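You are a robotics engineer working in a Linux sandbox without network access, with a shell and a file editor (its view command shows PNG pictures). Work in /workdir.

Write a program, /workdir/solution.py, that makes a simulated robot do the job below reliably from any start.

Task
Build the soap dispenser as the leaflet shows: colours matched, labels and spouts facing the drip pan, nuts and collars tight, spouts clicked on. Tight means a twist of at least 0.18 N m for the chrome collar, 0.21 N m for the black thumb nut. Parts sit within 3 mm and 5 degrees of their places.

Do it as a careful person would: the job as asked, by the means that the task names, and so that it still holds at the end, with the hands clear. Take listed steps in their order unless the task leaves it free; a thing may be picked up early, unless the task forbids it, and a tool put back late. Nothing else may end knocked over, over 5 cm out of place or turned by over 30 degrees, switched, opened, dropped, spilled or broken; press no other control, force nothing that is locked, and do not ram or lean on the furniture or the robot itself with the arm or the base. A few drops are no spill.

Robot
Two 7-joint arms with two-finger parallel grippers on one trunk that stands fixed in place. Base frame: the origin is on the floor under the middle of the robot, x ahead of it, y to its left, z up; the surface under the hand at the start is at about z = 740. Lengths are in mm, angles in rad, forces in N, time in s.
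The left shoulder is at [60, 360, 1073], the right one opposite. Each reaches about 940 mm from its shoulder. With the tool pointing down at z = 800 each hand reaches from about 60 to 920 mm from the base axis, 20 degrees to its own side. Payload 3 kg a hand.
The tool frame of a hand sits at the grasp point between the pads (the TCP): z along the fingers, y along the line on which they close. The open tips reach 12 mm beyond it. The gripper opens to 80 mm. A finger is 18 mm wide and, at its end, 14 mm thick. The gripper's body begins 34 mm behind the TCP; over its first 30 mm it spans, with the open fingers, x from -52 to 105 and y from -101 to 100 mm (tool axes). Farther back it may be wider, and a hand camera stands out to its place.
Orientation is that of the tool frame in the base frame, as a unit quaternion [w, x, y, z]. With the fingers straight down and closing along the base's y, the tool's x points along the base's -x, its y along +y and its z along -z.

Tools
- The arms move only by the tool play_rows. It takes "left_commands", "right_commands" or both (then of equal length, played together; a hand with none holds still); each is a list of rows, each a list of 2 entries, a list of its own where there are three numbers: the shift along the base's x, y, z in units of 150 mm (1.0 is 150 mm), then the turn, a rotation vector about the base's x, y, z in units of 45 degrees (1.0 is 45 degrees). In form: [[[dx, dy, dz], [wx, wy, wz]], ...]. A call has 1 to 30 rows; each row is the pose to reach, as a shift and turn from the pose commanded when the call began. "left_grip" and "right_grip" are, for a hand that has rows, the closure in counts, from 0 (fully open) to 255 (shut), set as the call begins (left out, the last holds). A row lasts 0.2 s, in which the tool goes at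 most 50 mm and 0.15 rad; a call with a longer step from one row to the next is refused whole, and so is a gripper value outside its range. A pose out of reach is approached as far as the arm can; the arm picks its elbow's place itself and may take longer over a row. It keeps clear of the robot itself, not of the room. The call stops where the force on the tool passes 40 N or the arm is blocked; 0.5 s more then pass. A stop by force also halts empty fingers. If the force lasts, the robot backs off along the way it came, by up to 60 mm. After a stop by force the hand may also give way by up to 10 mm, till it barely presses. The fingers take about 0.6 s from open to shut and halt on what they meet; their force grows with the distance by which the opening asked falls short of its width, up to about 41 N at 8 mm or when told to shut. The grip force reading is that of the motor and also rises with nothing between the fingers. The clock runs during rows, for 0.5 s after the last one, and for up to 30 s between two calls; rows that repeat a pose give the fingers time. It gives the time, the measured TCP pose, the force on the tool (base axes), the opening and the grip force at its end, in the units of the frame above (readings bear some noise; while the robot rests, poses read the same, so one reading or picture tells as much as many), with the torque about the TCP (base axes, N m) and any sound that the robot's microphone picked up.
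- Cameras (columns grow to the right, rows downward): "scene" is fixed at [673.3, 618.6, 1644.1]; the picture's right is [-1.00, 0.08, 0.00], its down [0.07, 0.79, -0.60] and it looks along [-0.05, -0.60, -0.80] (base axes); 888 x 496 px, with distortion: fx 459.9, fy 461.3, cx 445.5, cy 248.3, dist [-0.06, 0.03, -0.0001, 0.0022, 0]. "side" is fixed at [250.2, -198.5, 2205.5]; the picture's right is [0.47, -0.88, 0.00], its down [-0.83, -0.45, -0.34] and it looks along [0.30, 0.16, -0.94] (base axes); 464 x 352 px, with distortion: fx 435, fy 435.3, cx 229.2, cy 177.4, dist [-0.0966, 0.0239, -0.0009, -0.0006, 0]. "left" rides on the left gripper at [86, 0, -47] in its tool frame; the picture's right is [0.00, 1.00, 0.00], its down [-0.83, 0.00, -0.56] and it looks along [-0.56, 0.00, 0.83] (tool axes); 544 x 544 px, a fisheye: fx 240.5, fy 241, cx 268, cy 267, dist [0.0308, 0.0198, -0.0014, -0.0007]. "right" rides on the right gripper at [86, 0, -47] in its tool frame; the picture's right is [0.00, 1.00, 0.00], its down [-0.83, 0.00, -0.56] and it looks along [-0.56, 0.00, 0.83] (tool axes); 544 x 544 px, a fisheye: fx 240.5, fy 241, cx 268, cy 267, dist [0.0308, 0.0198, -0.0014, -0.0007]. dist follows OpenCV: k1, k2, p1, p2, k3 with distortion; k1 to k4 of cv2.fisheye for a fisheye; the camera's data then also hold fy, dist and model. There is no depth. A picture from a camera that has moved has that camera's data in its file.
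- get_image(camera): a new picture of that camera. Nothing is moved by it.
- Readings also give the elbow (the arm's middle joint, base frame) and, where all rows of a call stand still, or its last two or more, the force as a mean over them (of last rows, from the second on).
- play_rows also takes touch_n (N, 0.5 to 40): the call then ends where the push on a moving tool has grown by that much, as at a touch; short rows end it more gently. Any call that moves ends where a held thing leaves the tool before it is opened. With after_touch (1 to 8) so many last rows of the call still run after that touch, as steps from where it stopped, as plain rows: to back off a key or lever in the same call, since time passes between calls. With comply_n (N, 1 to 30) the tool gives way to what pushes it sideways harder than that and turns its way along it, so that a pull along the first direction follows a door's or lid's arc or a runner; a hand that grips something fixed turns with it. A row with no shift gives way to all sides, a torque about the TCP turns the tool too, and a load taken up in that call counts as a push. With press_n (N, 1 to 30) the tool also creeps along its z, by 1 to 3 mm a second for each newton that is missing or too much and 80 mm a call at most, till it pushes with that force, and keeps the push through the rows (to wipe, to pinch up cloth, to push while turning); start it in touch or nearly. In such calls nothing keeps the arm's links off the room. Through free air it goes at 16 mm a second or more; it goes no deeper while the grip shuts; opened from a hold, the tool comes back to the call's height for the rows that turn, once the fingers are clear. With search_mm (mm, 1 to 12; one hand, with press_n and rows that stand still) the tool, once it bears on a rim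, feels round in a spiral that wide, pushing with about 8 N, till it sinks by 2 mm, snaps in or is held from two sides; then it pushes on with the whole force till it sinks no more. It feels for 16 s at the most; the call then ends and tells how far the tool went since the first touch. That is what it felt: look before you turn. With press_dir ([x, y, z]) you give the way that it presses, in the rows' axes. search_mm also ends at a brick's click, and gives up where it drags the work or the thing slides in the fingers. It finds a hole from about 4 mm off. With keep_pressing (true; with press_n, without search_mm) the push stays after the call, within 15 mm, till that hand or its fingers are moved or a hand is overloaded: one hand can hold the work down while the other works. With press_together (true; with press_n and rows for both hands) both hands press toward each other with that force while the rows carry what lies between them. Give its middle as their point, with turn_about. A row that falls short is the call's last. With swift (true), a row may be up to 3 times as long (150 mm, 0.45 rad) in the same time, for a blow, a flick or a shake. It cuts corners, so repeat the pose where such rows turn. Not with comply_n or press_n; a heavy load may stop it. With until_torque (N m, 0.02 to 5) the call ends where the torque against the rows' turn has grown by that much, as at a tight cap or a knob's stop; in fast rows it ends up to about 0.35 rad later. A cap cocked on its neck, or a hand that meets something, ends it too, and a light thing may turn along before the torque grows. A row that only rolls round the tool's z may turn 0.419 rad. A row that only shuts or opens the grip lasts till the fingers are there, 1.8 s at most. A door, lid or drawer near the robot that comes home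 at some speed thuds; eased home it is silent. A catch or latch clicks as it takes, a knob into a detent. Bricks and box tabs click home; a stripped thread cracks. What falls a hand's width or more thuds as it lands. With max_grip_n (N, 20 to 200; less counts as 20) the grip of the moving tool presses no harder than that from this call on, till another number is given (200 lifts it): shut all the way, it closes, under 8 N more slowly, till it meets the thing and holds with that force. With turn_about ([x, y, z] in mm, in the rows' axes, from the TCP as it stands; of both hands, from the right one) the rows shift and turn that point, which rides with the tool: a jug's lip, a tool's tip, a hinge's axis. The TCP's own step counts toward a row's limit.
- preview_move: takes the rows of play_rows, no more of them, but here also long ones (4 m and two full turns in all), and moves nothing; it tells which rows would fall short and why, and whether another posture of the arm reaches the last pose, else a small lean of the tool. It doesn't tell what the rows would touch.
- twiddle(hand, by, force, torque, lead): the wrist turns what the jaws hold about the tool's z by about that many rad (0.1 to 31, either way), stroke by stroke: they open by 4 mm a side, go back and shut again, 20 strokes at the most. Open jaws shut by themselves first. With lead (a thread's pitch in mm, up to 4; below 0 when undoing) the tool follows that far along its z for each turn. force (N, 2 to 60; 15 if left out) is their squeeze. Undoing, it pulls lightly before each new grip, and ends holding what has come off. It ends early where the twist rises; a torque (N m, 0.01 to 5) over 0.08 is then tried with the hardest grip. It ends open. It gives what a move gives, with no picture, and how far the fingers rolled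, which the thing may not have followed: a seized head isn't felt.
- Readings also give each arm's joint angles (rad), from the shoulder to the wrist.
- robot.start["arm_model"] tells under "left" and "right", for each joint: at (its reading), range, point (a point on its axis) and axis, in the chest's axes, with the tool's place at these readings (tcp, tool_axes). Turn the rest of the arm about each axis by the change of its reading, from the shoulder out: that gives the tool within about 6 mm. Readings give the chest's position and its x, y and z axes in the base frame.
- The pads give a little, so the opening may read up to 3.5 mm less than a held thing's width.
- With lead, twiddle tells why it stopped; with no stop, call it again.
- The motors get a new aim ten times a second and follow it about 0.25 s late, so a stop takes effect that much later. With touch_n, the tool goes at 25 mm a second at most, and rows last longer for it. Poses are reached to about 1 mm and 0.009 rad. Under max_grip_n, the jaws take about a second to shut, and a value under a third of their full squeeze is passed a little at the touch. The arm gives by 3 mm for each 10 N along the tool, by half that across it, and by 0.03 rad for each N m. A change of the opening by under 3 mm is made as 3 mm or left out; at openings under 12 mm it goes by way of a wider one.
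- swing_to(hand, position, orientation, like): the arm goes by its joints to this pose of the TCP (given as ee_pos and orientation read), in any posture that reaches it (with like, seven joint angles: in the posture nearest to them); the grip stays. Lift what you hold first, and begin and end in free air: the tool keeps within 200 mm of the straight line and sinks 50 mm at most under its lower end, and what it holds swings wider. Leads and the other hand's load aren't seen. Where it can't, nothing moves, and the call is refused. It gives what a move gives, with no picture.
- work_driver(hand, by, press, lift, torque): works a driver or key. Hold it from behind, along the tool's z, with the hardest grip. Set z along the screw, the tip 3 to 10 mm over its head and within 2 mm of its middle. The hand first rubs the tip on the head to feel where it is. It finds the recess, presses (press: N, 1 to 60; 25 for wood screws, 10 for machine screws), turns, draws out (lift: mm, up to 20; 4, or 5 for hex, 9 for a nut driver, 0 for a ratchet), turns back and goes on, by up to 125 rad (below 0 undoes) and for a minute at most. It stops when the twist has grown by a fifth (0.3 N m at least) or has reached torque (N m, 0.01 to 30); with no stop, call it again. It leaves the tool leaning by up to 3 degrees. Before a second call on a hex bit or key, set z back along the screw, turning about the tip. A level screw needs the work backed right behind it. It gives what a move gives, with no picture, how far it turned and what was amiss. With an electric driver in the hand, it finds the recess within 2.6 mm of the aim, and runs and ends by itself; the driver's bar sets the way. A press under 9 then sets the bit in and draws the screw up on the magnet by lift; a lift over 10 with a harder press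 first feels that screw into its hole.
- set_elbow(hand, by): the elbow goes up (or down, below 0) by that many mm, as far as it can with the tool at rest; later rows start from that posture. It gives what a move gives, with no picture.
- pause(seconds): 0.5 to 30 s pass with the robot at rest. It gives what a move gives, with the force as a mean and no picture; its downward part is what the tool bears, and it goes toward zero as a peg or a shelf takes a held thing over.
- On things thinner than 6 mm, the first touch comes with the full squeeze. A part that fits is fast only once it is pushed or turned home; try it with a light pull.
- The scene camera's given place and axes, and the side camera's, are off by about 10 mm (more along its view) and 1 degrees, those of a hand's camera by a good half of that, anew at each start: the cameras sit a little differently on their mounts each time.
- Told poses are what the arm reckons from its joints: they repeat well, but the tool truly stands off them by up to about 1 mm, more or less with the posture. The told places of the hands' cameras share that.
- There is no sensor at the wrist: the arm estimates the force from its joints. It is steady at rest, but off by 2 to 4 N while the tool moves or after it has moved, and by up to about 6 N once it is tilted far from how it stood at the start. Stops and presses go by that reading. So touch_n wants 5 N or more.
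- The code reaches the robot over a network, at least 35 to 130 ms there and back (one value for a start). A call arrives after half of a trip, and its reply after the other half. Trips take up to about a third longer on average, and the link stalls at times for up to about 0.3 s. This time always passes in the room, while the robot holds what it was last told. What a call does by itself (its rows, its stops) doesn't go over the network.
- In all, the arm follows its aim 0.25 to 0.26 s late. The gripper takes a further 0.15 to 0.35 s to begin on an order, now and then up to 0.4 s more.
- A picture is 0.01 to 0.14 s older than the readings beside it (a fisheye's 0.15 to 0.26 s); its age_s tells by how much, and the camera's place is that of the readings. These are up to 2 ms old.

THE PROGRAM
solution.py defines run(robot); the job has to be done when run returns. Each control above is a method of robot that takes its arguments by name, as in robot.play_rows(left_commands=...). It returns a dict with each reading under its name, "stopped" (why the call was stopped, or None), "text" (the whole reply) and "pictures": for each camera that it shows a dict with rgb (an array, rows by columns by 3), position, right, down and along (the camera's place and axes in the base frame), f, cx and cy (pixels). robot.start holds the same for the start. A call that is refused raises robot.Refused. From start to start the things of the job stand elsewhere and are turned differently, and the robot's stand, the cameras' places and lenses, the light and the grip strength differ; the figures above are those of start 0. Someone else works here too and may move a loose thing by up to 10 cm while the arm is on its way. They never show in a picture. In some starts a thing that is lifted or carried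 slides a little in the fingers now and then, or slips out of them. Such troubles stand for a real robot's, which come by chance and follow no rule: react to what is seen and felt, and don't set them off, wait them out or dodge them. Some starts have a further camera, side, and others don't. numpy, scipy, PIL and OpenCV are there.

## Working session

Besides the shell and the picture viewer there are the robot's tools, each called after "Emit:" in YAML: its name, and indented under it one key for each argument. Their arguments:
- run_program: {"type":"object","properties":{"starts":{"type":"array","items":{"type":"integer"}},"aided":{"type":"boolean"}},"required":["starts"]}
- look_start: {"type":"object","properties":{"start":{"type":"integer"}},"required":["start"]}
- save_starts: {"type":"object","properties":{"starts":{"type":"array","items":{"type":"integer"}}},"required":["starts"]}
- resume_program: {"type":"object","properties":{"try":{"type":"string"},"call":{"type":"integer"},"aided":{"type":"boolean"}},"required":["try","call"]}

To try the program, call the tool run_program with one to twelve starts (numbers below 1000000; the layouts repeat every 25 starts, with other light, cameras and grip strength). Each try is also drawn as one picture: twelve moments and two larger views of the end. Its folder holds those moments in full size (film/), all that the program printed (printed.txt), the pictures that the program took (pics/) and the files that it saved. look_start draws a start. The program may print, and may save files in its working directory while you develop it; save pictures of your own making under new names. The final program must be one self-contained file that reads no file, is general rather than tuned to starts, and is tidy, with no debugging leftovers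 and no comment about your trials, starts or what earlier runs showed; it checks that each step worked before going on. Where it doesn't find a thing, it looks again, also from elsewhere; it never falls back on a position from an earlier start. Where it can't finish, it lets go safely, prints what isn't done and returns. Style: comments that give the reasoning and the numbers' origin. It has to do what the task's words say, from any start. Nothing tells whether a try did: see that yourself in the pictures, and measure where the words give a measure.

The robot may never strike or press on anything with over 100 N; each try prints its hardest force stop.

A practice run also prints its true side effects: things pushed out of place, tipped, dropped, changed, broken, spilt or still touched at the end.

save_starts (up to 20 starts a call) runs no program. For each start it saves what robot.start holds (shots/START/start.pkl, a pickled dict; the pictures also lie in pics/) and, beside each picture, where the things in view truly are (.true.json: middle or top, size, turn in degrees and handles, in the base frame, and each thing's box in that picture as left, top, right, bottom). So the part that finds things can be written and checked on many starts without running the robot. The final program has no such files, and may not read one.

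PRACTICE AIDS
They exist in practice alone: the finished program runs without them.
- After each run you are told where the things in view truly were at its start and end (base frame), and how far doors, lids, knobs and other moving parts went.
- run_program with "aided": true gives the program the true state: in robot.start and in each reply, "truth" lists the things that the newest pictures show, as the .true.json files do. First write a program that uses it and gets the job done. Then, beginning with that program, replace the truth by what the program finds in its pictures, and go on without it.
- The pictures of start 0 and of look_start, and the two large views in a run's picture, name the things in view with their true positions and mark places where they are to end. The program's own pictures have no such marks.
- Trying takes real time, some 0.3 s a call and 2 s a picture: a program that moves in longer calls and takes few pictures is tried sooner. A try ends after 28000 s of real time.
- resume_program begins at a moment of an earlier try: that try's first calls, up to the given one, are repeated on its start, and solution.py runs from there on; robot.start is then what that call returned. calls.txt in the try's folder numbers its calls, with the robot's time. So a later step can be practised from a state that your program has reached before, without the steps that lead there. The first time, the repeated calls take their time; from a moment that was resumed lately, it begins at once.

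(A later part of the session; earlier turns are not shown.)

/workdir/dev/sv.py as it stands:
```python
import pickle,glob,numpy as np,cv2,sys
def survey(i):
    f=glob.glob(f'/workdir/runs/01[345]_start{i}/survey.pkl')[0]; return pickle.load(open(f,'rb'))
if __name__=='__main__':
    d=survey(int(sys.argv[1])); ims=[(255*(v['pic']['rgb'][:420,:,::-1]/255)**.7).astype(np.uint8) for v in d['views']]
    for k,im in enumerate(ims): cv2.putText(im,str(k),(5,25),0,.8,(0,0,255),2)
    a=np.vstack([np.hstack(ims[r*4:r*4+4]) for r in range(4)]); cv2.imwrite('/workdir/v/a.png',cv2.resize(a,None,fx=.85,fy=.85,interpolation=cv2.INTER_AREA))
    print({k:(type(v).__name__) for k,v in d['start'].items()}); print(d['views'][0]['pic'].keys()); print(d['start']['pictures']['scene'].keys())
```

```bash
cd /workdir && cat src/34_world.py src/40_arm.py
```

```text
# --------------------------------------------------------------------------------------------
# The robot's picture of the bench: which part is where.
# --------------------------------------------------------------------------------------------

# Doubts for fit(), in mm and degrees along and about x, y and z.
FLAT = (6, 6, 0.1, 0.05, 0.05, 8)          # it lies flat and may only have slid
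FREE = (6, 6, 4, 6, 6, 8)


class Part:
    def __init__(self, kind, colour=None, y=0.0):
        self.kind, self.shape, self.y = KINDS[kind], KINDS[kind].shape, y
        self.tone = colour or self.kind.tone
        self.name = f"{colour} {kind}" if colour else kind
        self.T = None                      # its pose; None while that isn't known
        self.last = None                   # where it was last known to be
        self.placed = False
        self.misses = []                   # tool poses with which it was not got hold of

    @property
    def middle(self):
        return place(self.T, self.kind.middle)

    @property
    def solids(self):
        return self.shape.solids.at(self.T)


class World:
    def __init__(self):
        self.mat = types.SimpleNamespace(shape=mat_shape(), T=None)
        self.bench = bench_shape().solids
        self.leaflet, self.base, self.pan, self.grid, self.bar = map(Part, ("leaflet", "base", "pan", "grid", "bar"))
        self.tiles, self.flasks, self.spouts = ([Part(kind, colour, y) for colour, y in POCKETS.items()]
                                                for kind in ("tile", "flask", "spout"))
        self.pumps, self.collars = ([Part(kind) for _ in POCKETS] for kind in ("pump", "collar"))
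        self.nuts = [Part("nut"), Part("nut")]
        # In the order in which they are looked for: what is easy to tell comes first.
        self.parts = [self.base, self.bar, self.leaflet, *self.tiles, *self.pumps, *self.flasks, self.pan,
                      self.grid, *self.spouts, *self.nuts, *self.collars]
        self.reliefs = {}

    def known(self, *without):
        return [part for part in self.parts if part.T is not None and part not in without]

    def solids(self, *without):
        return sum((part.solids for part in self.known(*without)), self.bench.at(self.mat.T))

    def relief(self, *without):
        """The relief of all that is known; that of the bench and the last one made are kept."""
        key = b"".join(part.T.tobytes() for part in self.known(*without))
        if self.reliefs.get("key") != key:
            if self.reliefs.get("mat") is not self.mat.T:
                self.reliefs.update(mat=self.mat.T, bench=Relief(self.bench.at(self.mat.T)).z)
            loose = sum((part.solids for part in self.known(*without)), Solids())
            self.reliefs.update(key=key, all=Relief(loose, self.reliefs["bench"]))
        return self.reliefs["all"]

    def ground(self, *without):
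        """The height on which a thing may rest at given points: the relief without its thin walls."""
        level = cv2.morphologyEx(self.relief(*without).z, cv2.MORPH_OPEN, np.ones((11, 11)))
        return Relief(Solids(), np.maximum(level, TABLE)).at

    def best_views(self, part, T, views, count=6):
        """The views that show a part at this pose largest."""
        others, points = self.solids(part), place(T, part.shape.edges[::len(part.shape.edges) // 12 + 1, :3])
        worth = [(view.sees(points) & ~others.hide(points, view.eye, -1)).mean()
                 / np.linalg.norm(points.mean(0) - view.eye) ** 2 for view in views]
        return [views[k] for k in np.argsort(worth)[::-1][:count] if worth[k] > 0.1 * max(worth)]

    def evidence(self, part, T, views):
        """From 0 for no sign of a part at this pose to 1 for every edge in its place."""
        others = self.solids(part)
        agreement, weight = np.sum([(0, 0)] + [view.evidence(part.shape, T, others, part.tone) for view in views], axis=0)
        return agreement / (weight + 3)

    def refine(self, part, T, views, doubt):
        """Fit a part from a guess some mm off. Gives (evidence, pose)."""
        others = self.solids(part)
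        if part.tone in HUES:              # the edge of a colour is found from farther off
            T = fit(part.shape, T, views, others, doubt, shift(place(T, part.kind.middle)), (14, 10, 7), part.tone)
        T = fit(part.shape, T, views, others, doubt, shift(place(T, part.kind.middle)))
        return self.evidence(part, T, views), T

    def examine(self, part, T, views, ground):
        """Fit a part as lying flat and, on uneven ground, also as leaning. Gives (evidence, pose)."""
        skin, middle = place(T, part.kind.skin), place(T, part.kind.middle)
        heights = ground(middle + (skin - middle) * 1.2)
        heights = heights[heights < skin[:, 2].min() + 25]
        if not len(heights):
            return 0.0, T
        results = [self.refine_resting(part, shift(0, 0, z - skin[:, 2].min()) @ T, views, ground, FLAT)
                   for z in {np.percentile(heights, share, method="nearest") for share in (30, 70)}]
        if np.ptp(heights) > 3:
            results.append(self.refine_resting(part, settle(part.kind, T, ground), views, ground))
        return max(results, key=lambda result: result[0])

    def refine_resting(self, part, T, views, ground, doubt=FREE):
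        """Fit a part that has to end on the ground, neither over nor in it, and leaning by under 50
        degrees. A fit that is free in all six ways has to do a little better than a flat one."""
        evidence, T = self.refine(part, T, views, doubt)
        skin = place(T, part.kind.skin)
        floating = abs(np.percentile(skin[:, 2] - ground(skin), 2))
        toppled = part.kind.nearest_rest(T)[2, :3] @ T[2, :3] < 0.64
        return evidence - 0.02 * (doubt is FREE) - 0.03 * max(floating - 2, 0) - toppled, T

    def polish(self, part, evidence, T, views, ground):
        """A fit can catch on the wrong edges: try again from around it while that helps."""
        for _ in range(3):
            rest = part.kind.nearest_rest(T)
            R, middle = T @ inverse(rest), place(T, part.kind.middle)
            along, across = np.ptp(place(rest, part.kind.skin), axis=0)[:2] / 12 + 4
            hops = [shift(k * along, 0, 0) for k in (1, -1)] + [shift(0, k * across, 0) for k in (1, -1)]
            if part.kind.looks or rest[2, 2] < 0.9:
                hops += [turn(Z, k * min(25, 800 / part.kind.radius)) for k in (1, -1)]
            level = shift(middle) @ swing(R[:3, 2], Z) @ pose(axes=R[:3, :3])
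            results = [self.examine(part, level @ hop @ pose(axes=rest[:3, :3]) @ shift(-part.kind.middle), views, ground)
                       for hop in hops]
            if R[2, 2] < 0.99:
                results += [self.refine_resting(part, about(middle, turn(axis, k)) @ T, views, ground)
                            for axis in (X, Y) for k in (0, 10, -10)]
            best = max(results, key=lambda result: result[0])
            if best[0] < evidence + 0.015:
                break
            evidence, T = best
        return evidence, T

    def search(self, parts, views, low, high):
        """Look for lost parts between two corners (x, y); those that are found get their pose."""
        ground = self.ground()
        flat = Layers(views, low, high, ground)
        # A part that leans on a step has its foot on the lower ground beside it.
        lowest = lambda cells: ndimage.minimum_filter(ground(cells), 29)
        stepped = Layers(views, low, high, lowest)
        by_a_step = np.ptp([f(flat.cells[..., 2], 15) for f in (ndimage.minimum_filter, ndimage.maximum_filter)], axis=0) > 3
        for part in parts:
            kind, results = part.kind, []

            def consider(layers, rest, count, fitter, allowed=True):
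                span = 360 if rest[2, 2] ** 2 < 0.99 else 360 / kind.looks if kind.looks else 1
                # The turn between two tries moves the part's end by under two cells.
                yaws = np.arange(0, span, min(200 / kind.radius, 12))
                seeds = [seed for seed in layers.find(part.shape, rest, yaws, part.tone, 14, allowed)
                         if not self.collides(part, seed[1], 0.12)]
                for score, T in seeds[:count]:
                    near = self.best_views(part, T, views)
                    if near and score > 0.4 * seeds[0][0]:
                        evidence, T = fitter(part, T, near, ground)
                        if not self.collides(part, T):
                            # It is likeliest upright, and not on top of something else.
                            perched = place(T, kind.skin)[:, 2].min() > TABLE + MAT + 3
                            results.append((evidence - 0.03 * (1 - T[2, 2]) - 0.12 * perched, T, near))
                results.sort(key=lambda result: -result[0])

            for rest in kind.rests[0 if kind.stands else 1:]:
                consider(flat, rest, 4 if rest[2, 2] > 0.9 else 2, self.examine)
            if kind.radius < 45 and (not results or results[0][0] < kind.seen + 0.15):
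                for degrees, axis in itertools.product((22, 44, 66), (X, -X, Y, -Y) if kind.looks else (X,)):
                    consider(stepped, kind.resting(turn(axis, degrees)), 2, self.refine_resting, by_a_step)
            self.results = [r[:2] for r in results]
            if results and results[0][0] > 0.5 * kind.seen:
                evidence, T = self.polish(part, *results[0], ground)
                self.results[0] = (evidence, T)
                if evidence > kind.seen:
                    part.T = T

    def collides(self, part, T, share=0.04):
        """Whether more than a share of a part at this pose would be inside others, or it is off the table."""
        bench = self.bench.at(self.mat.T)
        others = sum((other.solids for other in self.known(part)), bench.only(slice(2, None)))
        skin = place(T, part.kind.skin[::len(part.kind.skin) // 150 + 1])
        on_table = bench.only([0]).distance(np.r_[skin.mean(0)[:2], TABLE - 1][None])[0] < 0
        distance = others.distance(skin)
        middles = np.reshape([other.middle for other in self.known(part)], (-1, 3))
        swallows = (part.shape.solids.at(T).distance(middles) < -4).any()
        return not on_table or swallows or (distance < -1).mean() > share or (distance < 1).mean() > 0.4 + share

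    def find_leaflet(self, views):
        """Its print, slid down the slope to the table, falls on the line of its foot."""
        behind = place(self.mat.T, (260, 0, 80))
        views = [view for view in views if np.linalg.norm(view.project(behind) - view.centre) < 190]
        x, y, z = place(inverse(self.mat.T), triangulate(views)).T
        foot = x - (z + MAT) / np.tan(np.radians(60))
        keep = (foot > 150) & (foot < 300) & (z > 10) & (np.abs(y) < 400)
        if keep.sum() > 20:
            slope, at_middle = siegelslopes(foot[keep], y[keep])
            middle = np.percentile(y[keep & (np.abs(foot - slope * y - at_middle) < 4)], [1, 99]).mean()
            self.leaflet.T = self.mat.T @ shift(at_middle + slope * middle, middle, -MAT) @ turn(Z, -np.degrees(np.arctan(slope)))


def settle(kind, T, ground):
    """Let a part down onto uneven ground: tip it, with its top kept in place, while its middle sinks."""
    skin = kind.skin[::len(kind.skin) // 400 + 1]
    top = place(T, kind.middle)
    top[2] = place(T, skin)[:, 2].max()
    for limit in (0.15, 0.15, 0.08, 0.03):
        points = place(T, skin)
        arm, room = points - points.mean(0), points[:, 2] - ground(points)
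        keep = room > -12                  # what is higher than that stands beside it, not under it
        if not keep.any():
            break
        sink, *tip = linprog([1, 0, 0], -np.c_[room * 0 + 1, arm[:, 1], -arm[:, 0]][keep], room[keep],
                             bounds=[(None, None), (-limit, limit), (-limit, limit)]).x
        T = about(np.r_[top[:2], points[:, 2].mean()] if limit < 0.1 else top, screw(np.r_[0, 0, 0, tip, 0])) @ T
        T = shift(0, 0, points[:, 2].mean() + sink - place(T, skin)[:, 2].mean()) @ T
    return T


# --------------------------------------------------------------------------------------------
# The arms.
# --------------------------------------------------------------------------------------------

DOWN = turn(Y, 180)          # fingers straight down, the camera on the robot's side
ROW_MM, ROW_DEG, ROWS = 48.0, 8.3, 30      # a little under play_rows' 50 mm and 0.15 rad


def tool_at(position, yaw=0.0, pointing=-Z):
    """A tool pose: turned by yaw about the vertical, then leaned to point the given way."""
    return shift(position) @ swing(-Z, pointing) @ turn(Z, yaw) @ DOWN


def leaning(degrees, towards):
    """The direction that leans from straight down by so much, towards the given heading."""
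    a, b = np.radians([degrees, towards])
    return np.array([np.sin(a) * np.cos(b), np.sin(a) * np.sin(b), -np.cos(a)])


def between(A, B, step=ROW_MM, angle=ROW_DEG):
    """Poses on the straight way from A (left out) to B."""
    distance, degrees = apart(A, B)
    n = max(1, int(np.ceil(max(distance / step, degrees / angle))))
    way = np.r_[B[:3, 3] - A[:3, 3], rotation_vector(B @ inverse(A))]
    return [about(A[:3, 3], screw(way * k / n)) @ A for k in range(1, n + 1)]


class Arm:
    """One arm: what it can reach, and its moves. All arms share the latest readings."""

    # From arm_model: shoulder to elbow and elbow to wrist, the wrist's offset from the tool's
    # axis, how far behind the TCP that is, and the forearm's slant against its own joint axis.
    UPPER, FORE, OFFSET, BEHIND, SLANT = 326.6, 392.8, 88.0, 207.0, 12.1

    def __init__(self, robot, readings, name, model):
        self.robot, self.readings, self.name = robot, readings, name
        self.side = 1 if name == "left" else -1
        self.shoulder = np.add(readings["chest position"], model["point"][1])
        self.last_joint = np.array(model["range"][6])
        self.camera = Camera()
        self.part = self.hold = None       # what it holds, and that part's pose in the tool's frame

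    def read(self, key):
        return self.readings[f"{self.name}_{key}"]

    @property
    def told(self):
        w, *v = self.read("orientation")
        return pose(self.read("ee_pos"), Rotation.from_quat([*v, w]).as_matrix())

    @property
    def pose(self):
        return self.camera.drift @ self.told

    @property
    def gap(self):
        return self.read("finger_gap")

    def twist(self, T):
        """The tool's yaw against the arm's own plane, which the last joint has to make up."""
        x, z = T[..., :3, 0], T[..., :3, 2]
        level = x - (x[..., 2:] / (z[..., 2:] - 1.000001)) * (z - Z)
        out = T[..., :3, 3] - self.BEHIND * z - self.shoulder
        degrees = np.degrees(np.arctan2(-level[..., 1], -level[..., 0]) - np.arctan2(out[..., 1], out[..., 0]))
        middle = self.side * np.degrees(self.last_joint.mean())
        return middle + wrap(degrees - middle)

    def posture(self, T):
        """For tool poses: mm of reach to spare, degrees to spare at the wrist, the wrist's place."""
        z = T[..., :3, 2]
        out = T[..., :3, 3] - self.BEHIND * z - self.shoulder
        across = out - z * (out * z).sum(-1, keepdims=True)
        wrist = out - self.OFFSET * unit(across)
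        span = np.linalg.norm(wrist, axis=-1)
        spare = self.UPPER + self.FORE - span
        cosine = (span ** 2 + self.FORE ** 2 - self.UPPER ** 2) / (2 * span * self.FORE)
        forearm = np.degrees(np.arcsin(wrist[..., 2] / span) - np.arccos(np.clip(cosine, -1, 1))) - self.SLANT
        pitch = np.degrees(np.arctan2(z[..., 2], (z * unit(out * [1, 1, 0])).sum(-1)))
        pitch = np.where(pitch > 0, pitch - 360, pitch)
        lean = np.degrees(np.arccos(np.clip(-z[..., 2], -1, 1)))
        # A lean is partly made by the forearm's roll, which uses up some of the last joint's range.
        half = np.degrees(np.ptp(self.last_joint)) / 2
        roll = half - np.abs(self.twist(T) - self.side * np.degrees(self.last_joint.mean())) - 0.3 * lean
        # The sixth joint lets the tool point up to 33 degrees beyond the forearm.
        return spare, np.minimum(roll, 33 - (pitch - forearm)), wrist + self.shoulder

    def reaches(self, T, spare=3.5):
        """Within 15 degrees of a joint's end the arm starts to give up position for turn."""
        length, degrees, _ = self.posture(T)
        return (length >= spare) & (degrees >= 15)

    def drawn_in(self, T, spare=3.5):
        """The pose, moved towards the shoulder as far as it takes to bring it within reach."""
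        for _ in range(3):
            T = shift(unit((self.shoulder - T[:3, 3]) * [1, 1, 0]) * max(spare - self.posture(T)[0], 0)) @ T
        return T

    def sweep(self, A, B):
        """Poses from A (left out) to B through free air: the long way round where the wrist needs
        it, and drawn in towards the shoulder where the straight way is out of reach."""
        twists = self.twist(A), self.twist(B)
        n = max(1, np.linalg.norm(B[:3, 3] - A[:3, 3]) / ROW_MM, abs(twists[1] - twists[0]) / 20,
                angle_between(A[:3, 2], B[:3, 2]) / 10)
        share = np.linspace(0, 1, 4 * int(np.ceil(n)) + 1)
        wanted = min(12, self.posture(A)[0], self.posture(B)[0])
        fine = [A]
        for s in share[1:-1]:
            T = tool_at(A[:3, 3] * (1 - s) + B[:3, 3] * s, 0, A[:3, 2] * (1 - s) + B[:3, 2] * s)
            fine.append(self.drawn_in(T @ turn(Z, self.twist(T) - twists[0] * (1 - s) - twists[1] * s), wanted))
        return self.pace(fine + [B])

    @staticmethod
    def pace(fine):
        """Rows as long as are allowed, evenly along a finely given way."""
        steps = [apart(A, B) for A, B in zip(fine, fine[1:])]
        time = np.cumsum([0] + [max(d / ROW_MM, a / ROW_DEG, 1e-9) for d, a in steps])
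        rows = []
        for t in np.linspace(0, time[-1], int(np.ceil(time[-1])) + 1)[1:]:
            k = min(np.searchsorted(time, t), len(time) - 1)
            A, B = fine[k - 1], fine[k]
            way = np.r_[B[:3, 3] - A[:3, 3], rotation_vector(B @ inverse(A))]
            rows.append(about(A[:3, 3], screw(way * (t - time[k - 1]) / (time[k] - time[k - 1]))) @ A)
        return rows

    def play(self, poses, gap=None, **options):
        """Go through the poses. Returns why the arm stopped, or None."""
        origin, heard = self.pose, []
        for first in range(0, len(poses), ROWS):
            batch = poses[first:first + ROWS]
            rows = [[((T[:3, 3] - origin[:3, 3]) / 150).tolist(),
                     (rotation_vector(T @ inverse(origin)) / (np.pi / 4)).tolist()] for T in batch]
            if gap is not None:
                options[self.name + "_grip"] = int(round(255 * (1 - gap / 80)))
            reply = self.robot.play_rows(**{self.name + "_commands": rows}, **options)
            heard.append(reply.get("heard") or "")
            self.readings.update(reply, heard=" ".join(heard))
            if reply["stopped"]:
                return reply["stopped"]
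            origin = batch[-1]
        return None

    def line(self, T, step=ROW_MM, rest=0, **options):
        return self.play(between(self.pose, T, step) + [T] * rest, **options)

    def grip(self, gap):
        return self.play([self.pose], gap=gap)
```

```bash
cd /workdir && cat src/50_plan.py; cat dev/env.py dev/s2.py dev/p1.py dev/survey.py
```

```text
# --------------------------------------------------------------------------------------------
# Planning: which hand takes a part how, and where it is set down on the way if need be.
# --------------------------------------------------------------------------------------------

HOVER = 65.0                 # over a grasp by this much, the hand's camera has the part in its middle


def raised(T, by):
    return shift(0, 0, by) @ T


def grip(point, below, width, headings, most, spare=(16, 10), cost=0.0, rest=0, fine=90, aside=(0,), rolls=(0,)):
    """A family of grips on a part that rests in the given way.

    The pads meet at the point (in the part's frame) and reach no more than `below` under it. They
    close along y turned by a heading, and the tool leans about that line by up to `most`. The
    jaws open by `spare` more than the width. Only leans up to `fine` may fit the part into place.
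    To get a part out of a corner, the pads may also stand aside (mm) or close askew (rolls).
    """
    return types.SimpleNamespace(**locals())


ALONG_X, ALONG_Y = (90, 270), (0, 180)
ACROSS_ARM = (0, 20, 40, 140, 160, 180, 200, 220, 320, 340)
CORNER = dict(cost=2, fine=-1, aside=(0, -6, 6), rolls=(0, -12, 12))
GRIPS = {
    # The pan's wall is pinched: beside the tile slots there is no room for a finger outside it.
    "pan": [grip((-22, y, 9.5), 4.5, 2.5, ALONG_X, 42, (14,), abs(y) / 25) for y in (0, -35, 35)]
           + [grip((0, y, 9), 6, 47, ALONG_X, 42, cost=2, fine=-1) for y in (0, -35, 35)]
           + [grip((0, -93.5, 9.5), 4.5, 2.5, ALONG_Y, 42, (14,), 3, fine=-1)],
    # By its tab, with the finger tips over the rim of the pan that it goes into; or across its width.
    "grid": [grip((0, 0, 16), 4, 4, ALONG_X, 42, (12,))]
            + [grip((0, y, 5), below, 39, ALONG_X, 42, (12, 8), 2 + abs(y) / 30 + (below < 3), fine=-1)
               for y in (0, -25, 25, -50, 50, -75, 75) for below in (4, 1.5)],
    # The tips stay over the wall of the pocket behind the tile's slot.
    "tile": [grip((0, y, 25), 4, 3.5, ALONG_X, 49, (12,), abs(y) / 10) for y in (0, -10, 10)]
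            + [grip((0, 0, 25), 5, 44, ALONG_Y, 42, (12, 8), 3), grip((0, 0, 23), 1.5, 44, ALONG_Y, 49, (12,), 3, 1)],
    "flask": [grip((0, 0, 102), 9, 24, range(0, 360, 15), 63, (20, 12), 0.5, fine=42),
              grip((0, 0, 79), 8, 48, range(0, 360, 90), 49),
              *(grip((0, 0, z), 9, 48, range(0, 360, 90), 126, cost=1, fine=56) for z in (64, 35))],
    # Where it lies at the start, only fingers through two of its holes can lean far enough to reach it.
    "bar": [grip((0, y, 3), 2.7, 42, ALONG_X, 21, (14, 10), abs(y) / 18) for y in (0, -36, 36)]
           + [grip((0, -36, 2.5), below, 46, ALONG_Y, 28, (12,), 3, fine=-1) for below in (2.1, 5.5)],
    "nut": [grip((0, 0, 9), 6, 27, (0,), 49, fine=21), grip((0, 0, 9), 7, 27, ALONG_X, 42, rest=1, fine=-1),
            grip((0, 0, 9), 4.5, 27, (0,), 42, rest=2, fine=-1)],
    "pump": [grip((0, 0, 20), 7.5, 8, (0,), 42, (16,)), grip((0, 0, 24), 7, 8, ALONG_X, 49, (16,), 2, 1)],
    "collar": [grip((0, 0, 11), 6, 34, (0,), 49, fine=21)],
    # One that lies on its side is taken from the tip of its arm to its back, to turn it about that
    # arm, or by its ends, to bring it to where there is room for that.
    "spout": [grip((0, 0, 14), 7, 23.5, ACROSS_ARM, 42, fine=28)]
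             + [grip((-22.9, 0, 15), 6.3, 69.3, ALONG_X, 49, (10.7,), rest=rest, fine=-1) for rest in (1, 2, 3)]
             + [grip((0, 0, 11.5), below, 23, ALONG_Y, 21, cost=cost, rest=rest, fine=-1)
                for rest in (1, 2, 3) for below, cost in ((8, 0), (2, 1))]
             + [grip((0, 0, 18), 5, 23.5, ACROSS_ARM, 56, (9,), **CORNER),
                grip((-22.9, 0, 16), 5, 69.3, ALONG_X, 56, (10.7,), **CORNER),
                *(grip((x, 0, 17), 4, 7.6, ALONG_Y, 56, (9,), **CORNER) for x in (-30, -48))]}


class Grasps:
    """All ways to hold a kind of part: tool poses in the part's frame, and what goes with each."""

    def __init__(self, kind):
        rows, skin = [], kind.shape.solids.skin(2 if kind.radius < 45 else 3)
        for g in GRIPS[kind.name]:
            rest, shut = kind.rests[g.rest], hand_solids(g.width + 4)
            near = skin[np.linalg.norm(skin - g.point, axis=1) < 120]
            for towards, lean, aside in itertools.product(g.headings, range(-g.most, g.most + 1, 7), g.aside):
                R = turn(Y, lean) @ DOWN
                side = 1 if lean >= 0 else -1
                # From the finger's lowest corner the point lies up and, unless the finger stands
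                # on that corner, inward.
                inward = -9 * side * np.cos(np.radians(2 * lean))
                to_point = place(R, (-9 * side, 0, 12.25)) + g.below * Z + (inward + aside) * X
                if abs(lean) > 90:
                    to_point = 3 * R[:3, 2]
                at_point = inverse(rest) @ shift(place(rest, g.point)) @ turn(Z, towards)
                local = place(inverse(at_point @ shift(-to_point) @ R), near)
                if shut.only(slice(0, 4)).distance(local).min() > 0.2 and shut.only(slice(4, 8)).distance(local).min() > 2.5:
                    rows += [(at_point @ turn(X, roll) @ shift(-to_point) @ R, g.width, g.width + spare,
                              g.cost + (spare != g.spare[0]) + abs(aside) / 4 + abs(roll) / 5, abs(lean) <= g.fine)
                             for spare in g.spare for roll in g.rolls]
        self.T, self.width, self.opening, self.cost, self.fine = map(np.array, zip(*rows))
        n = kind.fold or 24
        self.spins = np.array([turn(Z, 360 * k / n) for k in range(n)])


class Planner:
    STAGE = 6.0              # a setting down costs as much as leaning the tool by 60 degrees more

    def __init__(self, world, arms):
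        self.world, self.arms, self.grasps = world, arms, {}
        hand = hand_solids(0)
        parts = [hand.only([k]).skin(spacing) for k, spacing in enumerate((4.6, 7, 4.6, 7, 11.5, 11.5, 23, 11.5))]
        self.points = np.concatenate(parts)
        self.fingers = sum(len(p) for p in parts[:4])
        # As the jaws open, a finger's inner face marks where it was and its outer face where it gets to.
        y = self.points[:, 1]
        self.side = np.concatenate([np.full(len(p), s) for p, s in zip(parts, (1, 1, -1, -1, 0, 0, 0, 0))])
        self.outer = np.clip(np.abs(y) / 14.5, 0, 1)
        self.ball = np.array([leaning(a, b) for a in range(0, 91, 18) for b in range(0, 360, 360 // (1 + a // 5))])

    def hand_points(self, arm, tools, width, opening):
        """Points on the hand, the wrist and the forearm's end for each tool pose; the fingers' come first."""
        local = np.repeat(self.points[None], len(tools), 0)
        width, opening = np.reshape(width, (-1, 1)), np.reshape(opening, (-1, 1))
        local[..., 1] += self.side * (width + self.outer * (opening - width)) / 2
        wrist = arm.posture(tools)[2][:, None]
        forearm = wrist + 120 * unit(arm.shoulder - wrist)
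        return np.concatenate([local @ tools[:, :3, :3].transpose(0, 2, 1) + tools[:, None, :3, 3],
                               wrist + 72 * self.ball, forearm + 62 * self.ball], 1)

    def cost(self, arm, tools, width, opening, rise, relief):
        """How awkward it is to bring the hand straight down to each tool pose; infinite if it can't be done."""
        cost = np.full(len(tools), np.inf)
        k = np.flatnonzero(arm.reaches(tools) & arm.reaches(raised(tools, rise)) & (tools[:, 2, 2] < -0.45))
        for k in np.array_split(k, len(k) // 200 + 1):
            points = self.hand_points(arm, tools[k], *(np.broadcast_to(w, len(tools))[k] for w in (width, opening)))
            fingers, body = points[:, :self.fingers], points[:, self.fingers:]
            clear = [(p[..., 2] - relief.at(p, margin)).min(1, initial=1e3) > over
                     for p, margin, over in ((fingers, 2, 0.1), (body, 4, 3), (fingers, 6, 0.1), (body, 12, 8))]
            length, degrees, _ = arm.posture(tools[k])
            awkward = (np.degrees(np.arccos(np.clip(-tools[k, 2, 2], -1, 1))) / 10 + 1.5 * ~clear[2] + 1.0 * ~clear[3]
                       + np.maximum(1 - length / 15, 0) + np.maximum(1.5 - degrees / 20, 0) + np.abs(arm.twist(tools[k])) / 300)
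            cost[k] = np.where(clear[0] & clear[1], awkward, np.inf)
        return cost

    def ways(self, grasps, poses, rise, relief, wanted=True, letting_go=False):
        """For a part at any of the poses (pose, grasp, 4, 4): the least cost by arm and grasp, and
        the pose that has it."""
        poses = np.broadcast_to(poses, (len(poses), len(grasps.T), 4, 4))
        opening = np.minimum(grasps.opening, grasps.width + 12) if letting_go else grasps.opening
        cost = np.full((len(self.arms), *poses.shape[:2]), np.inf)
        for a, arm in enumerate(self.arms):
            g = np.flatnonzero(np.broadcast_to(wanted, (len(self.arms), len(grasps.T)))[a])
            if len(g):
                tools = (poses[:, g] @ grasps.T[g]).reshape(-1, 4, 4)
                widths = (np.tile(w[g], len(poses)) for w in (grasps.width, opening))
                cost[a][:, g] = self.cost(arm, tools, *widths, rise, relief).reshape(len(poses), -1)
        return cost.min(1) + grasps.cost, poses[cost.argmin(1), np.arange(len(grasps.T))]

    @staticmethod
    def rise(part, T, relief):
        """How far a part has to come up from this pose to be free of what is round it."""
        skin = place(T, part.kind.skin)
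        return max((relief.at(skin, 4) - skin[:, 2]).max(), 5)

    def spots(self, part, rest, relief, away):
        """Free places on the mat for a part that rests so, where both hands get at it best, each
        with a cost for being cramped. They keep off the points in `away`."""
        mat = self.world.mat.T
        room = Relief(Solids(), cv2.distanceTransform((np.abs(relief.z - mat[2, 3]) < 0.5).astype(np.uint8), cv2.DIST_L2, 3))
        centres = place(mat, np.stack(np.meshgrid(np.arange(-145, 60, 8.0), np.arange(-370, 371, 16.0), [0.0]), -1).reshape(-1, 3))
        for point in away:
            centres = centres[np.linalg.norm((centres - point)[:, :2], axis=1) > 150]
        farther_arm = np.max([np.linalg.norm((centres - arm.shoulder)[:, :2], axis=1) for arm in self.arms], axis=0)
        rest = shift(-place(rest, part.kind.middle) * [1, 1, 0]) @ rest
        outline = place(rest, part.kind.skin[::len(part.kind.skin) // 120 + 1])
        yaws = np.arange(0, 360 if rest[2, 2] ** 2 < 0.99 else 360 / part.kind.fold if part.kind.fold else 1, 30)
        found = []
        for yaw in yaws + heading(mat[:3, 0]):
            free = room.at(centres[:, None] + place(turn(Z, yaw), outline)).min(1)
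            merit = np.where(free > 5, 3 * np.minimum(free, 30) - np.maximum(farther_arm, 740), -np.inf)
            for _ in range(3 if len(yaws) > 6 else 6):
                k = merit.argmax()
                if merit[k] > -np.inf:
                    found.append((shift(centres[k]) @ turn(Z, yaw) @ rest, max(1.5 - free[k] / 14, 0)))
                merit[np.linalg.norm(centres - centres[k], axis=1) < 70] = -np.inf
        return found

    @staticmethod
    def tipped(kind, grasps, T, degrees):
        """The part at a pose, tipped about each grasp's closing line and standing on its edge."""
        R = np.zeros((len(grasps.T), 4, 4)) + np.eye(4)
        R[:, :3, :3] = Rotation.from_rotvec(grasps.T[:, :3, 1] * np.radians(degrees)).as_matrix()
        poses = T @ shift(kind.middle) @ R @ shift(-kind.middle)
        skin = kind.skin[::len(kind.skin) // 300 + 1]
        poses[:, 2, 3] = place(T, skin)[:, 2].min() - (poses[:, 2, :3] @ skin.T).min(1)
        return poses

    def take(self, part, relief):
        """The grasps of a part's kind, and their costs and the part's pose for taking it where it is."""
        if part.kind not in self.grasps:
            self.grasps[part.kind] = Grasps(part.kind)
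        grasps, rise = self.grasps[part.kind], max(self.rise(part, part.T, relief) + 20, HOVER)
        return grasps, *self.ways(grasps, (part.T @ grasps.spins)[:, None], rise, relief)

    def plan(self, part, goal, aside=False, away=()):
        """The next move that brings a part towards its goal, or None. With `aside`, it is to be
        set down on the mat in any case."""
        kind, relief = part.kind, self.world.relief(part)
        grasps, take, start = self.take(part, relief)
        for T in part.misses:
            take += 4 * (np.abs(start @ grasps.T - T)[..., :3, :3].max((-1, -2)) < 0.3)
        if not np.isfinite(take).any():
            return None
        fit_in, to = self.ways(grasps, (goal @ grasps.spins)[:, None], self.rise(part, goal, relief) + 20, relief, grasps.fine, True)
        set_down, down_at = np.full(take.shape, np.inf), to.copy()
        direct = np.inf if aside else fit_in
        # Costs are worked out backwards from the goal: by way of one place on the mat, and failing
        # that by way of two. A part let go of on its edge, tipped by up to 24 degrees, falls onto its foot.
        upright, plain = kind.rests[:kind.stands], grasps.cost < 2
        for rests, more in ((upright, False), (upright, plain), (kind.rests[1:] if part.T[2, 2] < 0.75 else upright, False)):
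            if (take + direct).min() < self.STAGE + 2 or np.isfinite(take + set_down).any():
                break
            onward = np.minimum(fit_in, set_down)
            stages = [(crowded + self.STAGE + (self.ways(grasps, (T @ grasps.spins)[:, None], HOVER, relief, np.isfinite(onward))[0]
                                               + onward).min(), T) for rest in rests for T, crowded in self.spots(part, rest, relief, away)]
            for value, T in sorted(stages, key=lambda stage: stage[0])[:30]:
                for tip in (0, -12, 12, -24, 24) if part.T[2, :3] @ T[2, :3] < 0.75 and kind.fold or part.T[2, 2] < 0.75 <= T[2, 2] else (0,):
                    if np.isfinite(value):
                        poses = np.array([self.tipped(kind, grasps, S, tip) for S in T @ grasps.spins])
                        cost, at = self.ways(grasps, poses, HOVER, relief, np.isfinite(take) | more, True)
                        cost += value + abs(tip) / 8
                        better = cost < set_down
                        set_down[better], down_at[better] = cost[better], at[better]
        total = take + np.minimum(direct, set_down)
        a, g = np.unravel_index(total.argmin(), total.shape)
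        if not np.isfinite(total[a, g]):
            return None
        final = not aside and fit_in[a, g] <= set_down[a, g]
        return types.SimpleNamespace(arm=self.arms[a], start=start[a, g], grasp=grasps.T[g], width=grasps.width[g],
                                     opening=grasps.opening[g], to=(to if final else down_at)[a, g], final=final, cost=total[a, g])

    def route(self, arm, B, load=None, lowest=0.0):
        """Rows to a tool pose: straight up, across at the lowest height that clears everything by
        15 mm, and straight down. The load is points in the tool's frame."""
        A, relief = arm.pose, self.world.relief()
        tops = [raised(T, max(lowest - T[2, 3], 0)) for T in (A, B)]
        for _ in range(6):
            tops = [arm.drawn_in(T) for T in tops]
            across = arm.sweep(*tops)
            fine = np.array([tops[0]] + [T for a, b in zip([tops[0]] + across, across) for T in between(a, b, 14, 4)])
            points = self.hand_points(arm, fine, arm.gap, 80)
            if load is not None:
                points = np.concatenate([points, load @ fine[:, :3, :3].transpose(0, 2, 1) + fine[:, None, :3, 3]], 1)
            lack = (relief.at(points, 12) + 15 - points[..., 2]).max(1)
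            if lack.max() < 1:
                break
            level = (fine[:, 2, 3] + lack)[lack > 0].max()
            tops = [raised(T, max(level - T[2, 3], 0)) for T in tops]
        # A row is repeated at each corner, or the arm would cut it.
        up = between(A, tops[0]) + tops[:1] if apart(A, tops[0])[0] > 2 else []
        down = tops[1:] + between(tops[1], B, 35) if apart(B, tops[1])[0] > 0.01 else []
        return up + across + down
import sys,time,pickle,glob,types
sys.path[:0]=['/workdir','/workdir/dev']
for f in sorted(glob.glob('/workdir/src/[1-5]*.py')): exec(compile(open(f).read(),f,'exec'))
from sv import survey
cv2.setNumThreads(1); np.set_printoptions(precision=2,suppress=True,linewidth=160)
def load_views(i):
    d=survey(i); cams={'left':Camera(),'right':Camera()}
    return d,cams,[View(v['pic'],cams[v['hand']],v['pose'],v['gap']) for v in d['views']]
def overlay(v,items,scale=4,pad=12,gamma=.7,others=Solids(),box=None):
    pts=[v.contour(sh,T,others)[1] for sh,T in items]; uv=np.concatenate(pts)
    if not len(uv): return np.zeros((10,10,3),np.uint8)
    lo=np.maximum(uv.min(0)-pad,0).astype(int); hi=np.minimum(uv.max(0)+pad,543).astype(int)
    if box is not None: lo,hi=np.array(box[:2]),np.array(box[2:])
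    if scale>20: scale=scale/max(hi-lo)
    im=(255*np.clip(v.image[lo[1]:hi[1],lo[0]:hi[0],::-1]/255,0,1)**gamma).astype(np.uint8); im=cv2.resize(im,None,fx=scale,fy=scale,interpolation=cv2.INTER_CUBIC)
    for p in uv: cv2.circle(im,tuple((((p-lo+.5)*scale-.5)*16).astype(int)),13,(0,0,255),-1,cv2.LINE_AA,4)
    return im
def mosaic(ims,W=1600):
    rows=[];cur=[]
    for i in ims:
        i=i[:,:W]
        if sum(c.shape[1]+3 for c in cur)+i.shape[1]>W and cur: rows.append(cur);cur=[]
        cur.append(i)
    rows.append(cur); out=[]
    for r in rows:
        h=max(i.shape[0] for i in r); x=np.hstack([cv2.copyMakeBorder(i,0,h-i.shape[0]+3,0,3,0) for i in r]); out.append(cv2.copyMakeBorder(x,0,0,0,max(0,W+3-x.shape[1]),0)[:,:W+3])
    return np.vstack(out)
def label(im,t):
    im=np.ascontiguousarray(im); cv2.putText(im,str(t),(3,13),0,.42,(0,0,0),3); cv2.putText(im,str(t),(3,13),0,.42,(0,255,255),1); return im
def ortho(views,z,x0,x1,y0,y1,step=1.,power=3):
    xs=np.arange(x1,x0,-step); ys=np.arange(y1,y0,-step); P=np.stack([*np.meshgrid(xs,ys,indexing='ij'),np.full((len(xs),len(ys)),z)],-1)
    acc=0;W=1e-30
    for v in views:
        c=P[::6,::6]; m=cv2.resize(v.sees(c.reshape(-1,3),5).reshape(c.shape[:2]).astype(np.float32),P.shape[1::-1])>.99
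        d=P-v.eye; r=np.linalg.norm(d,axis=-1); w=(m*(-d[...,2]/r*200/r).clip(0)**power)[...,None]
        acc=acc+w*sample(v.image,v.project(P)); W=W+w
    return (255*np.clip(acc/W/255,0,1)**.8).astype(np.uint8)[...,::-1]
def calibrated(i):
    d,cams,V=load_views(i); c=pickle.load(open('/workdir/dev/cal.pkl','rb'))[i]
    for h in cams: cams[h].mount,cams[h].drift=c['mount'][h],c['drift'][h]
    for v,e in zip(V,d['views']): v.hand=hand_solids(e['gap']).only(slice(0,5)).at(v.camera.drift@e['pose'])
    return d,c,V
exec(open('/workdir/dev/env.py').read())
from tr import truth
def build(i,show=None):
    d,c,V=calibrated(i); y0=c['y0']; t0=time.time(); w=World(); w.mat.T=c['mat']; w.base.T=c['base']; w.bar.T=c['bar']; M=c['mat']; txt=[]
    w.find_leaflet(V)
    for p,y in zip(w.tiles,(345,205,275)): e,p.T=w.refine(p,M@shift(-120,y,0),w.best_views(p,M@shift(-120,y,0),V),FLAT); txt+=['t%.2f'%e]*int(e<.45)
    for p,y in zip(w.pumps,(-230,-285,-340)): e,p.T=w.refine(p,M@shift(110,y,94),w.best_views(p,M@shift(110,y,94),V),FLAT); txt+=['p%.2f'%e]*int(e<.45)
    tru=truth(i); ims=[]
    class Spy(list):
        def __iter__(s):
            for p in list.__iter__(s):
                yield p
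                r=w.results
                if not r: txt.append(p.name+' NONE'); continue
                r=[(e,int(T[2,2]<.7)+int(T[2,2]<-.7),T) for e,T in r]; e,k,T=r[0]; m=place(T,p.kind.middle); alt=[x for x in r[1:] if np.linalg.norm(place(x[2],p.kind.middle)-m)>25]; same=[x for x in r[1:] if x[1]!=k and np.linalg.norm(place(x[2],p.kind.middle)-m)<=25]
                tt=[np.linalg.norm(np.array(t['centre'])-m) for t in tru if p.name.split()[-1] in t['name'] and (p.tone not in POCKETS or p.tone in t['name'])]
                tilt=angle_between(T[:3,2],Z)
                if e<.5 or k or tilt>1 or (same and e-same[0][0]<.05) or (tt and 2.5<min(tt)<40) or (p in (w.nuts[1],w.collars[2]) and alt and alt[0][0]>.25): txt.append('%s%s %.2f/%.2f/%.2f%s%s%s'%((p.tone or '')[:1],p.kind.name[:3],e,same[0][0] if same else 0,alt[0][0] if alt else 0,' r%d'%k if k else '',' t%.0f'%tilt if tilt>1 else '',' d%.0f'%min(tt) if tt and 2.5<min(tt) else ''))
                vs=w.best_views(p,T,V,1)
                if vs: ims.append(label(overlay(vs[0],[(p.shape,T)],122,pad=6,others=w.solids(p)),'%.2f'%e))
    w.search(Spy([p for p in w.parts if p.T is None]),V,(545,y0-570),(1010,y0+570))
    print(i,'%.0fs'%(time.time()-t0),' | '.join(txt),flush=True)
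    return w,np.hstack([cv2.copyMakeBorder(x[:122,:122],0,124-min(122,x.shape[0]),0,124-min(122,x.shape[1]),0) for x in ims]+[np.zeros((124,124,3),np.uint8)]*(13-len(ims)))
if __name__=='__main__':
    for i in map(int,sys.argv[1:]):
        w,im=build(i); cv2.imwrite(f'v/d{i}.png',label(im,'       #%d'%i)); pickle.dump([p.T for p in w.parts],open(f'dev/w{i}.pkl','wb'))
exec(open('/workdir/dev/env.py').read())
start=pickle.load(open('shots/0/start.pkl','rb'))
def setup(i):
    c=pickle.load(open('/workdir/dev/cal.pkl','rb'))[i]; w=World(); w.mat.T=c['mat']
    for p,T in zip(w.parts,pickle.load(open(f'dev/w{i}.pkl','rb'))): p.T=T
    arms=[Arm(None,start,h,start['arm_model'][h]) for h in('left','right')]
    return w,Planner(w,arms)
def desc(T): return '%.0f'%angle_between(T[:3,2],-Z)
def why(w,P,p,goal):
    g=G[p.kind]; rel=w.relief(p); o=''
    for nm,T,want in(('take',p.T,np.ones(len(g.T),bool)),('put',goal,g.fine)):
        c,_=P.ways(g,(T@g.spins)[:,None],85,rel,want,nm=='put')
        if np.isfinite(c).any(): o+=' %s ok'%nm; continue
        tools=((T@g.spins)[:,None]@g.T[want]).reshape(-1,4,4); wd=np.tile(g.width[want],len(g.spins)); op=np.tile(g.opening[want],len(g.spins)); best=None
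        for arm in P.arms:
            k=np.flatnonzero(arm.reaches(tools)&(tools[:,2,2]<-.45))
            if not len(k): continue
            pts=P.hand_points(arm,tools[k],wd[k],op[k]); d=np.concatenate([pts[:,:P.fingers,2]-rel.at(pts[:,:P.fingers],2)-.1,pts[:,P.fingers:,2]-rel.at(pts[:,P.fingers:],4)-3],1); j=d.min(1).argmax(); q=pts[j,d[j].argmin()]
            near=min(w.known(p),key=lambda x:x.solids.distance(q[None])[0]); dn=near.solids.distance(q[None])[0]
            r=(d[j].min(),arm.name[0],desc(tools[k[j]]),'fing' if d[j].argmin()<P.fingers else 'body' if d[j].argmin()<len(P.points) else 'wrist',near.name if dn<12 else 'bench',q.round())
            if best is None or r[0]>best[0]: best=r
        o+=' %s at %s t%.0f %s'%(nm,p.middle.round(),angle_between(p.T[:3,2],Z),'unreachable' if best is None else '%.1f %s %s %s %s %s'%best)
    return o+'\n'
def sim(i,verbose=False):
    w,P=setup(i); B=w.base; P.grasps=G; rng=np.random.default_rng(i); t0=time.time(); out=[]; n=0
    for f in w.flasks: f.T=f.T@turn(Z,90*rng.integers(4))
    def do(p,goal,mat=False):
        nonlocal n
        s=''
        for k in range(5):
            t=time.time(); m=P.plan(p,goal,mat); t=time.time()-t
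            if m is None: s+='NONE'+why(w,P,p,goal); break
            s+='%s%s>%s%s%s '%(m.arm.name[0],desc(m.start@m.grasp),desc(m.to@m.grasp),'' if m.final else '@%d,%d'%(m.to[0,3],m.to[1,3]-B.T[1,3]),'(%.0fs)'%t if t>3 else ''); n+=1
            p.T=m.to
            if not m.final:
                rest=p.kind.nearest_rest(m.to); R=m.to@inverse(rest); p.T=about(p.middle,swing(R[:3,2],Z))@p.T; p.T=raised(p.T,748-place(p.T,p.kind.skin)[:,2].min())
            if m.final or mat: break
        if 'NONE' in s and not mat: p.T=goal
        if verbose or 'NONE' in s or k>1 or (m.cost>9 and not mat) or 's)' in s: out.append((p.tone or '')[:1]+p.kind.name[:3]+':'+s)
    do(w.pan,B.T@shift(-70,0,0)); do(w.grid,w.pan.T@shift(0,0,4))
    for p in w.tiles: do(p,B.T@shift(-35,p.y,0))
    do(w.bar,B.T@shift(0,0,90.5),True)
    for p in w.flasks: do(p,B.T@shift(0,p.y,0))
    do(w.bar,B.T@shift(0,0,90.5))
    for p,y in zip(w.nuts,(130,-130)): do(p,B.T@shift(0,y,102.4)); p.T=B.T@shift(0,y,95.5)
    for p,f in zip(w.pumps,w.flasks): do(p,f.T@shift(0,0,111))
    for p,f in zip(w.collars,w.flasks): do(p,f.T@shift(0,0,104.5)); p.T=f.T@shift(0,0,99)
    for p,f in zip(w.spouts,w.flasks): do(p,f.T@shift(0,0,131))
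    if out: print(i,'y0 %.0f'%B.T[1,3],n,'moves %.0fs'%(time.time()-t0),'| '.join(out),flush=True)
t0=time.time(); G={}
for k in GRIPS: G[KINDS[k]]=Grasps(KINDS[k])
if __name__=='__main__':
    print({k.name:len(g.T) for k,g in G.items()},time.time()-t0)
    for a in sys.argv[1:]: sim(int(a.strip('v')),'v' in a)
import pickle
def run(robot):
    rd=dict(robot.start); arms={h:Arm(robot,rd,h,robot.start['arm_model'][h]) for h in ('left','right')}
    y0=[t for t in robot.start['truth'] if 'bar' in t['name']][0]['centre'][1]
    out=[]
    V=[(-110,130,960,0,0,0),(-70,70,950,-10,22,0),(-100,400,970,20,0,0),(-50,330,970,70,12,90),(-30,330,975,-90,0,0),(-110,130,935,-90,25,-90),(-100,220,945,-140,22,90),(-20,190,985,-180,0,0)]
    def park(a):
        a.play(a.sweep(a.pose,tool_at((470,a.side*430,1020),0)))
    park(arms['right'])
    for h,a in arms.items():
        s=a.side
        for dx,dy,z,yaw,lean,to in V:
            T=tool_at((783+dx,y0+s*dy,z),s*yaw,leaning(lean,s*to))
            while a.posture(T)[0]<12: T=shift(unit((a.shoulder-T[:3,3])*[1,1,0])*5)@T
            r=a.play(a.sweep(a.pose,T)+[T]*2)
            r=robot.get_image(camera=h); out.append(dict(hand=h,pic=dict(r['pictures'][h]),gap=a.gap,pose=a.pose,truth=r.get('truth'),j=a.read('joint angles')))
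        park(a)
    pickle.dump(dict(views=out,start={k:v for k,v in robot.start.items()}),open('survey.pkl','wb'))
```

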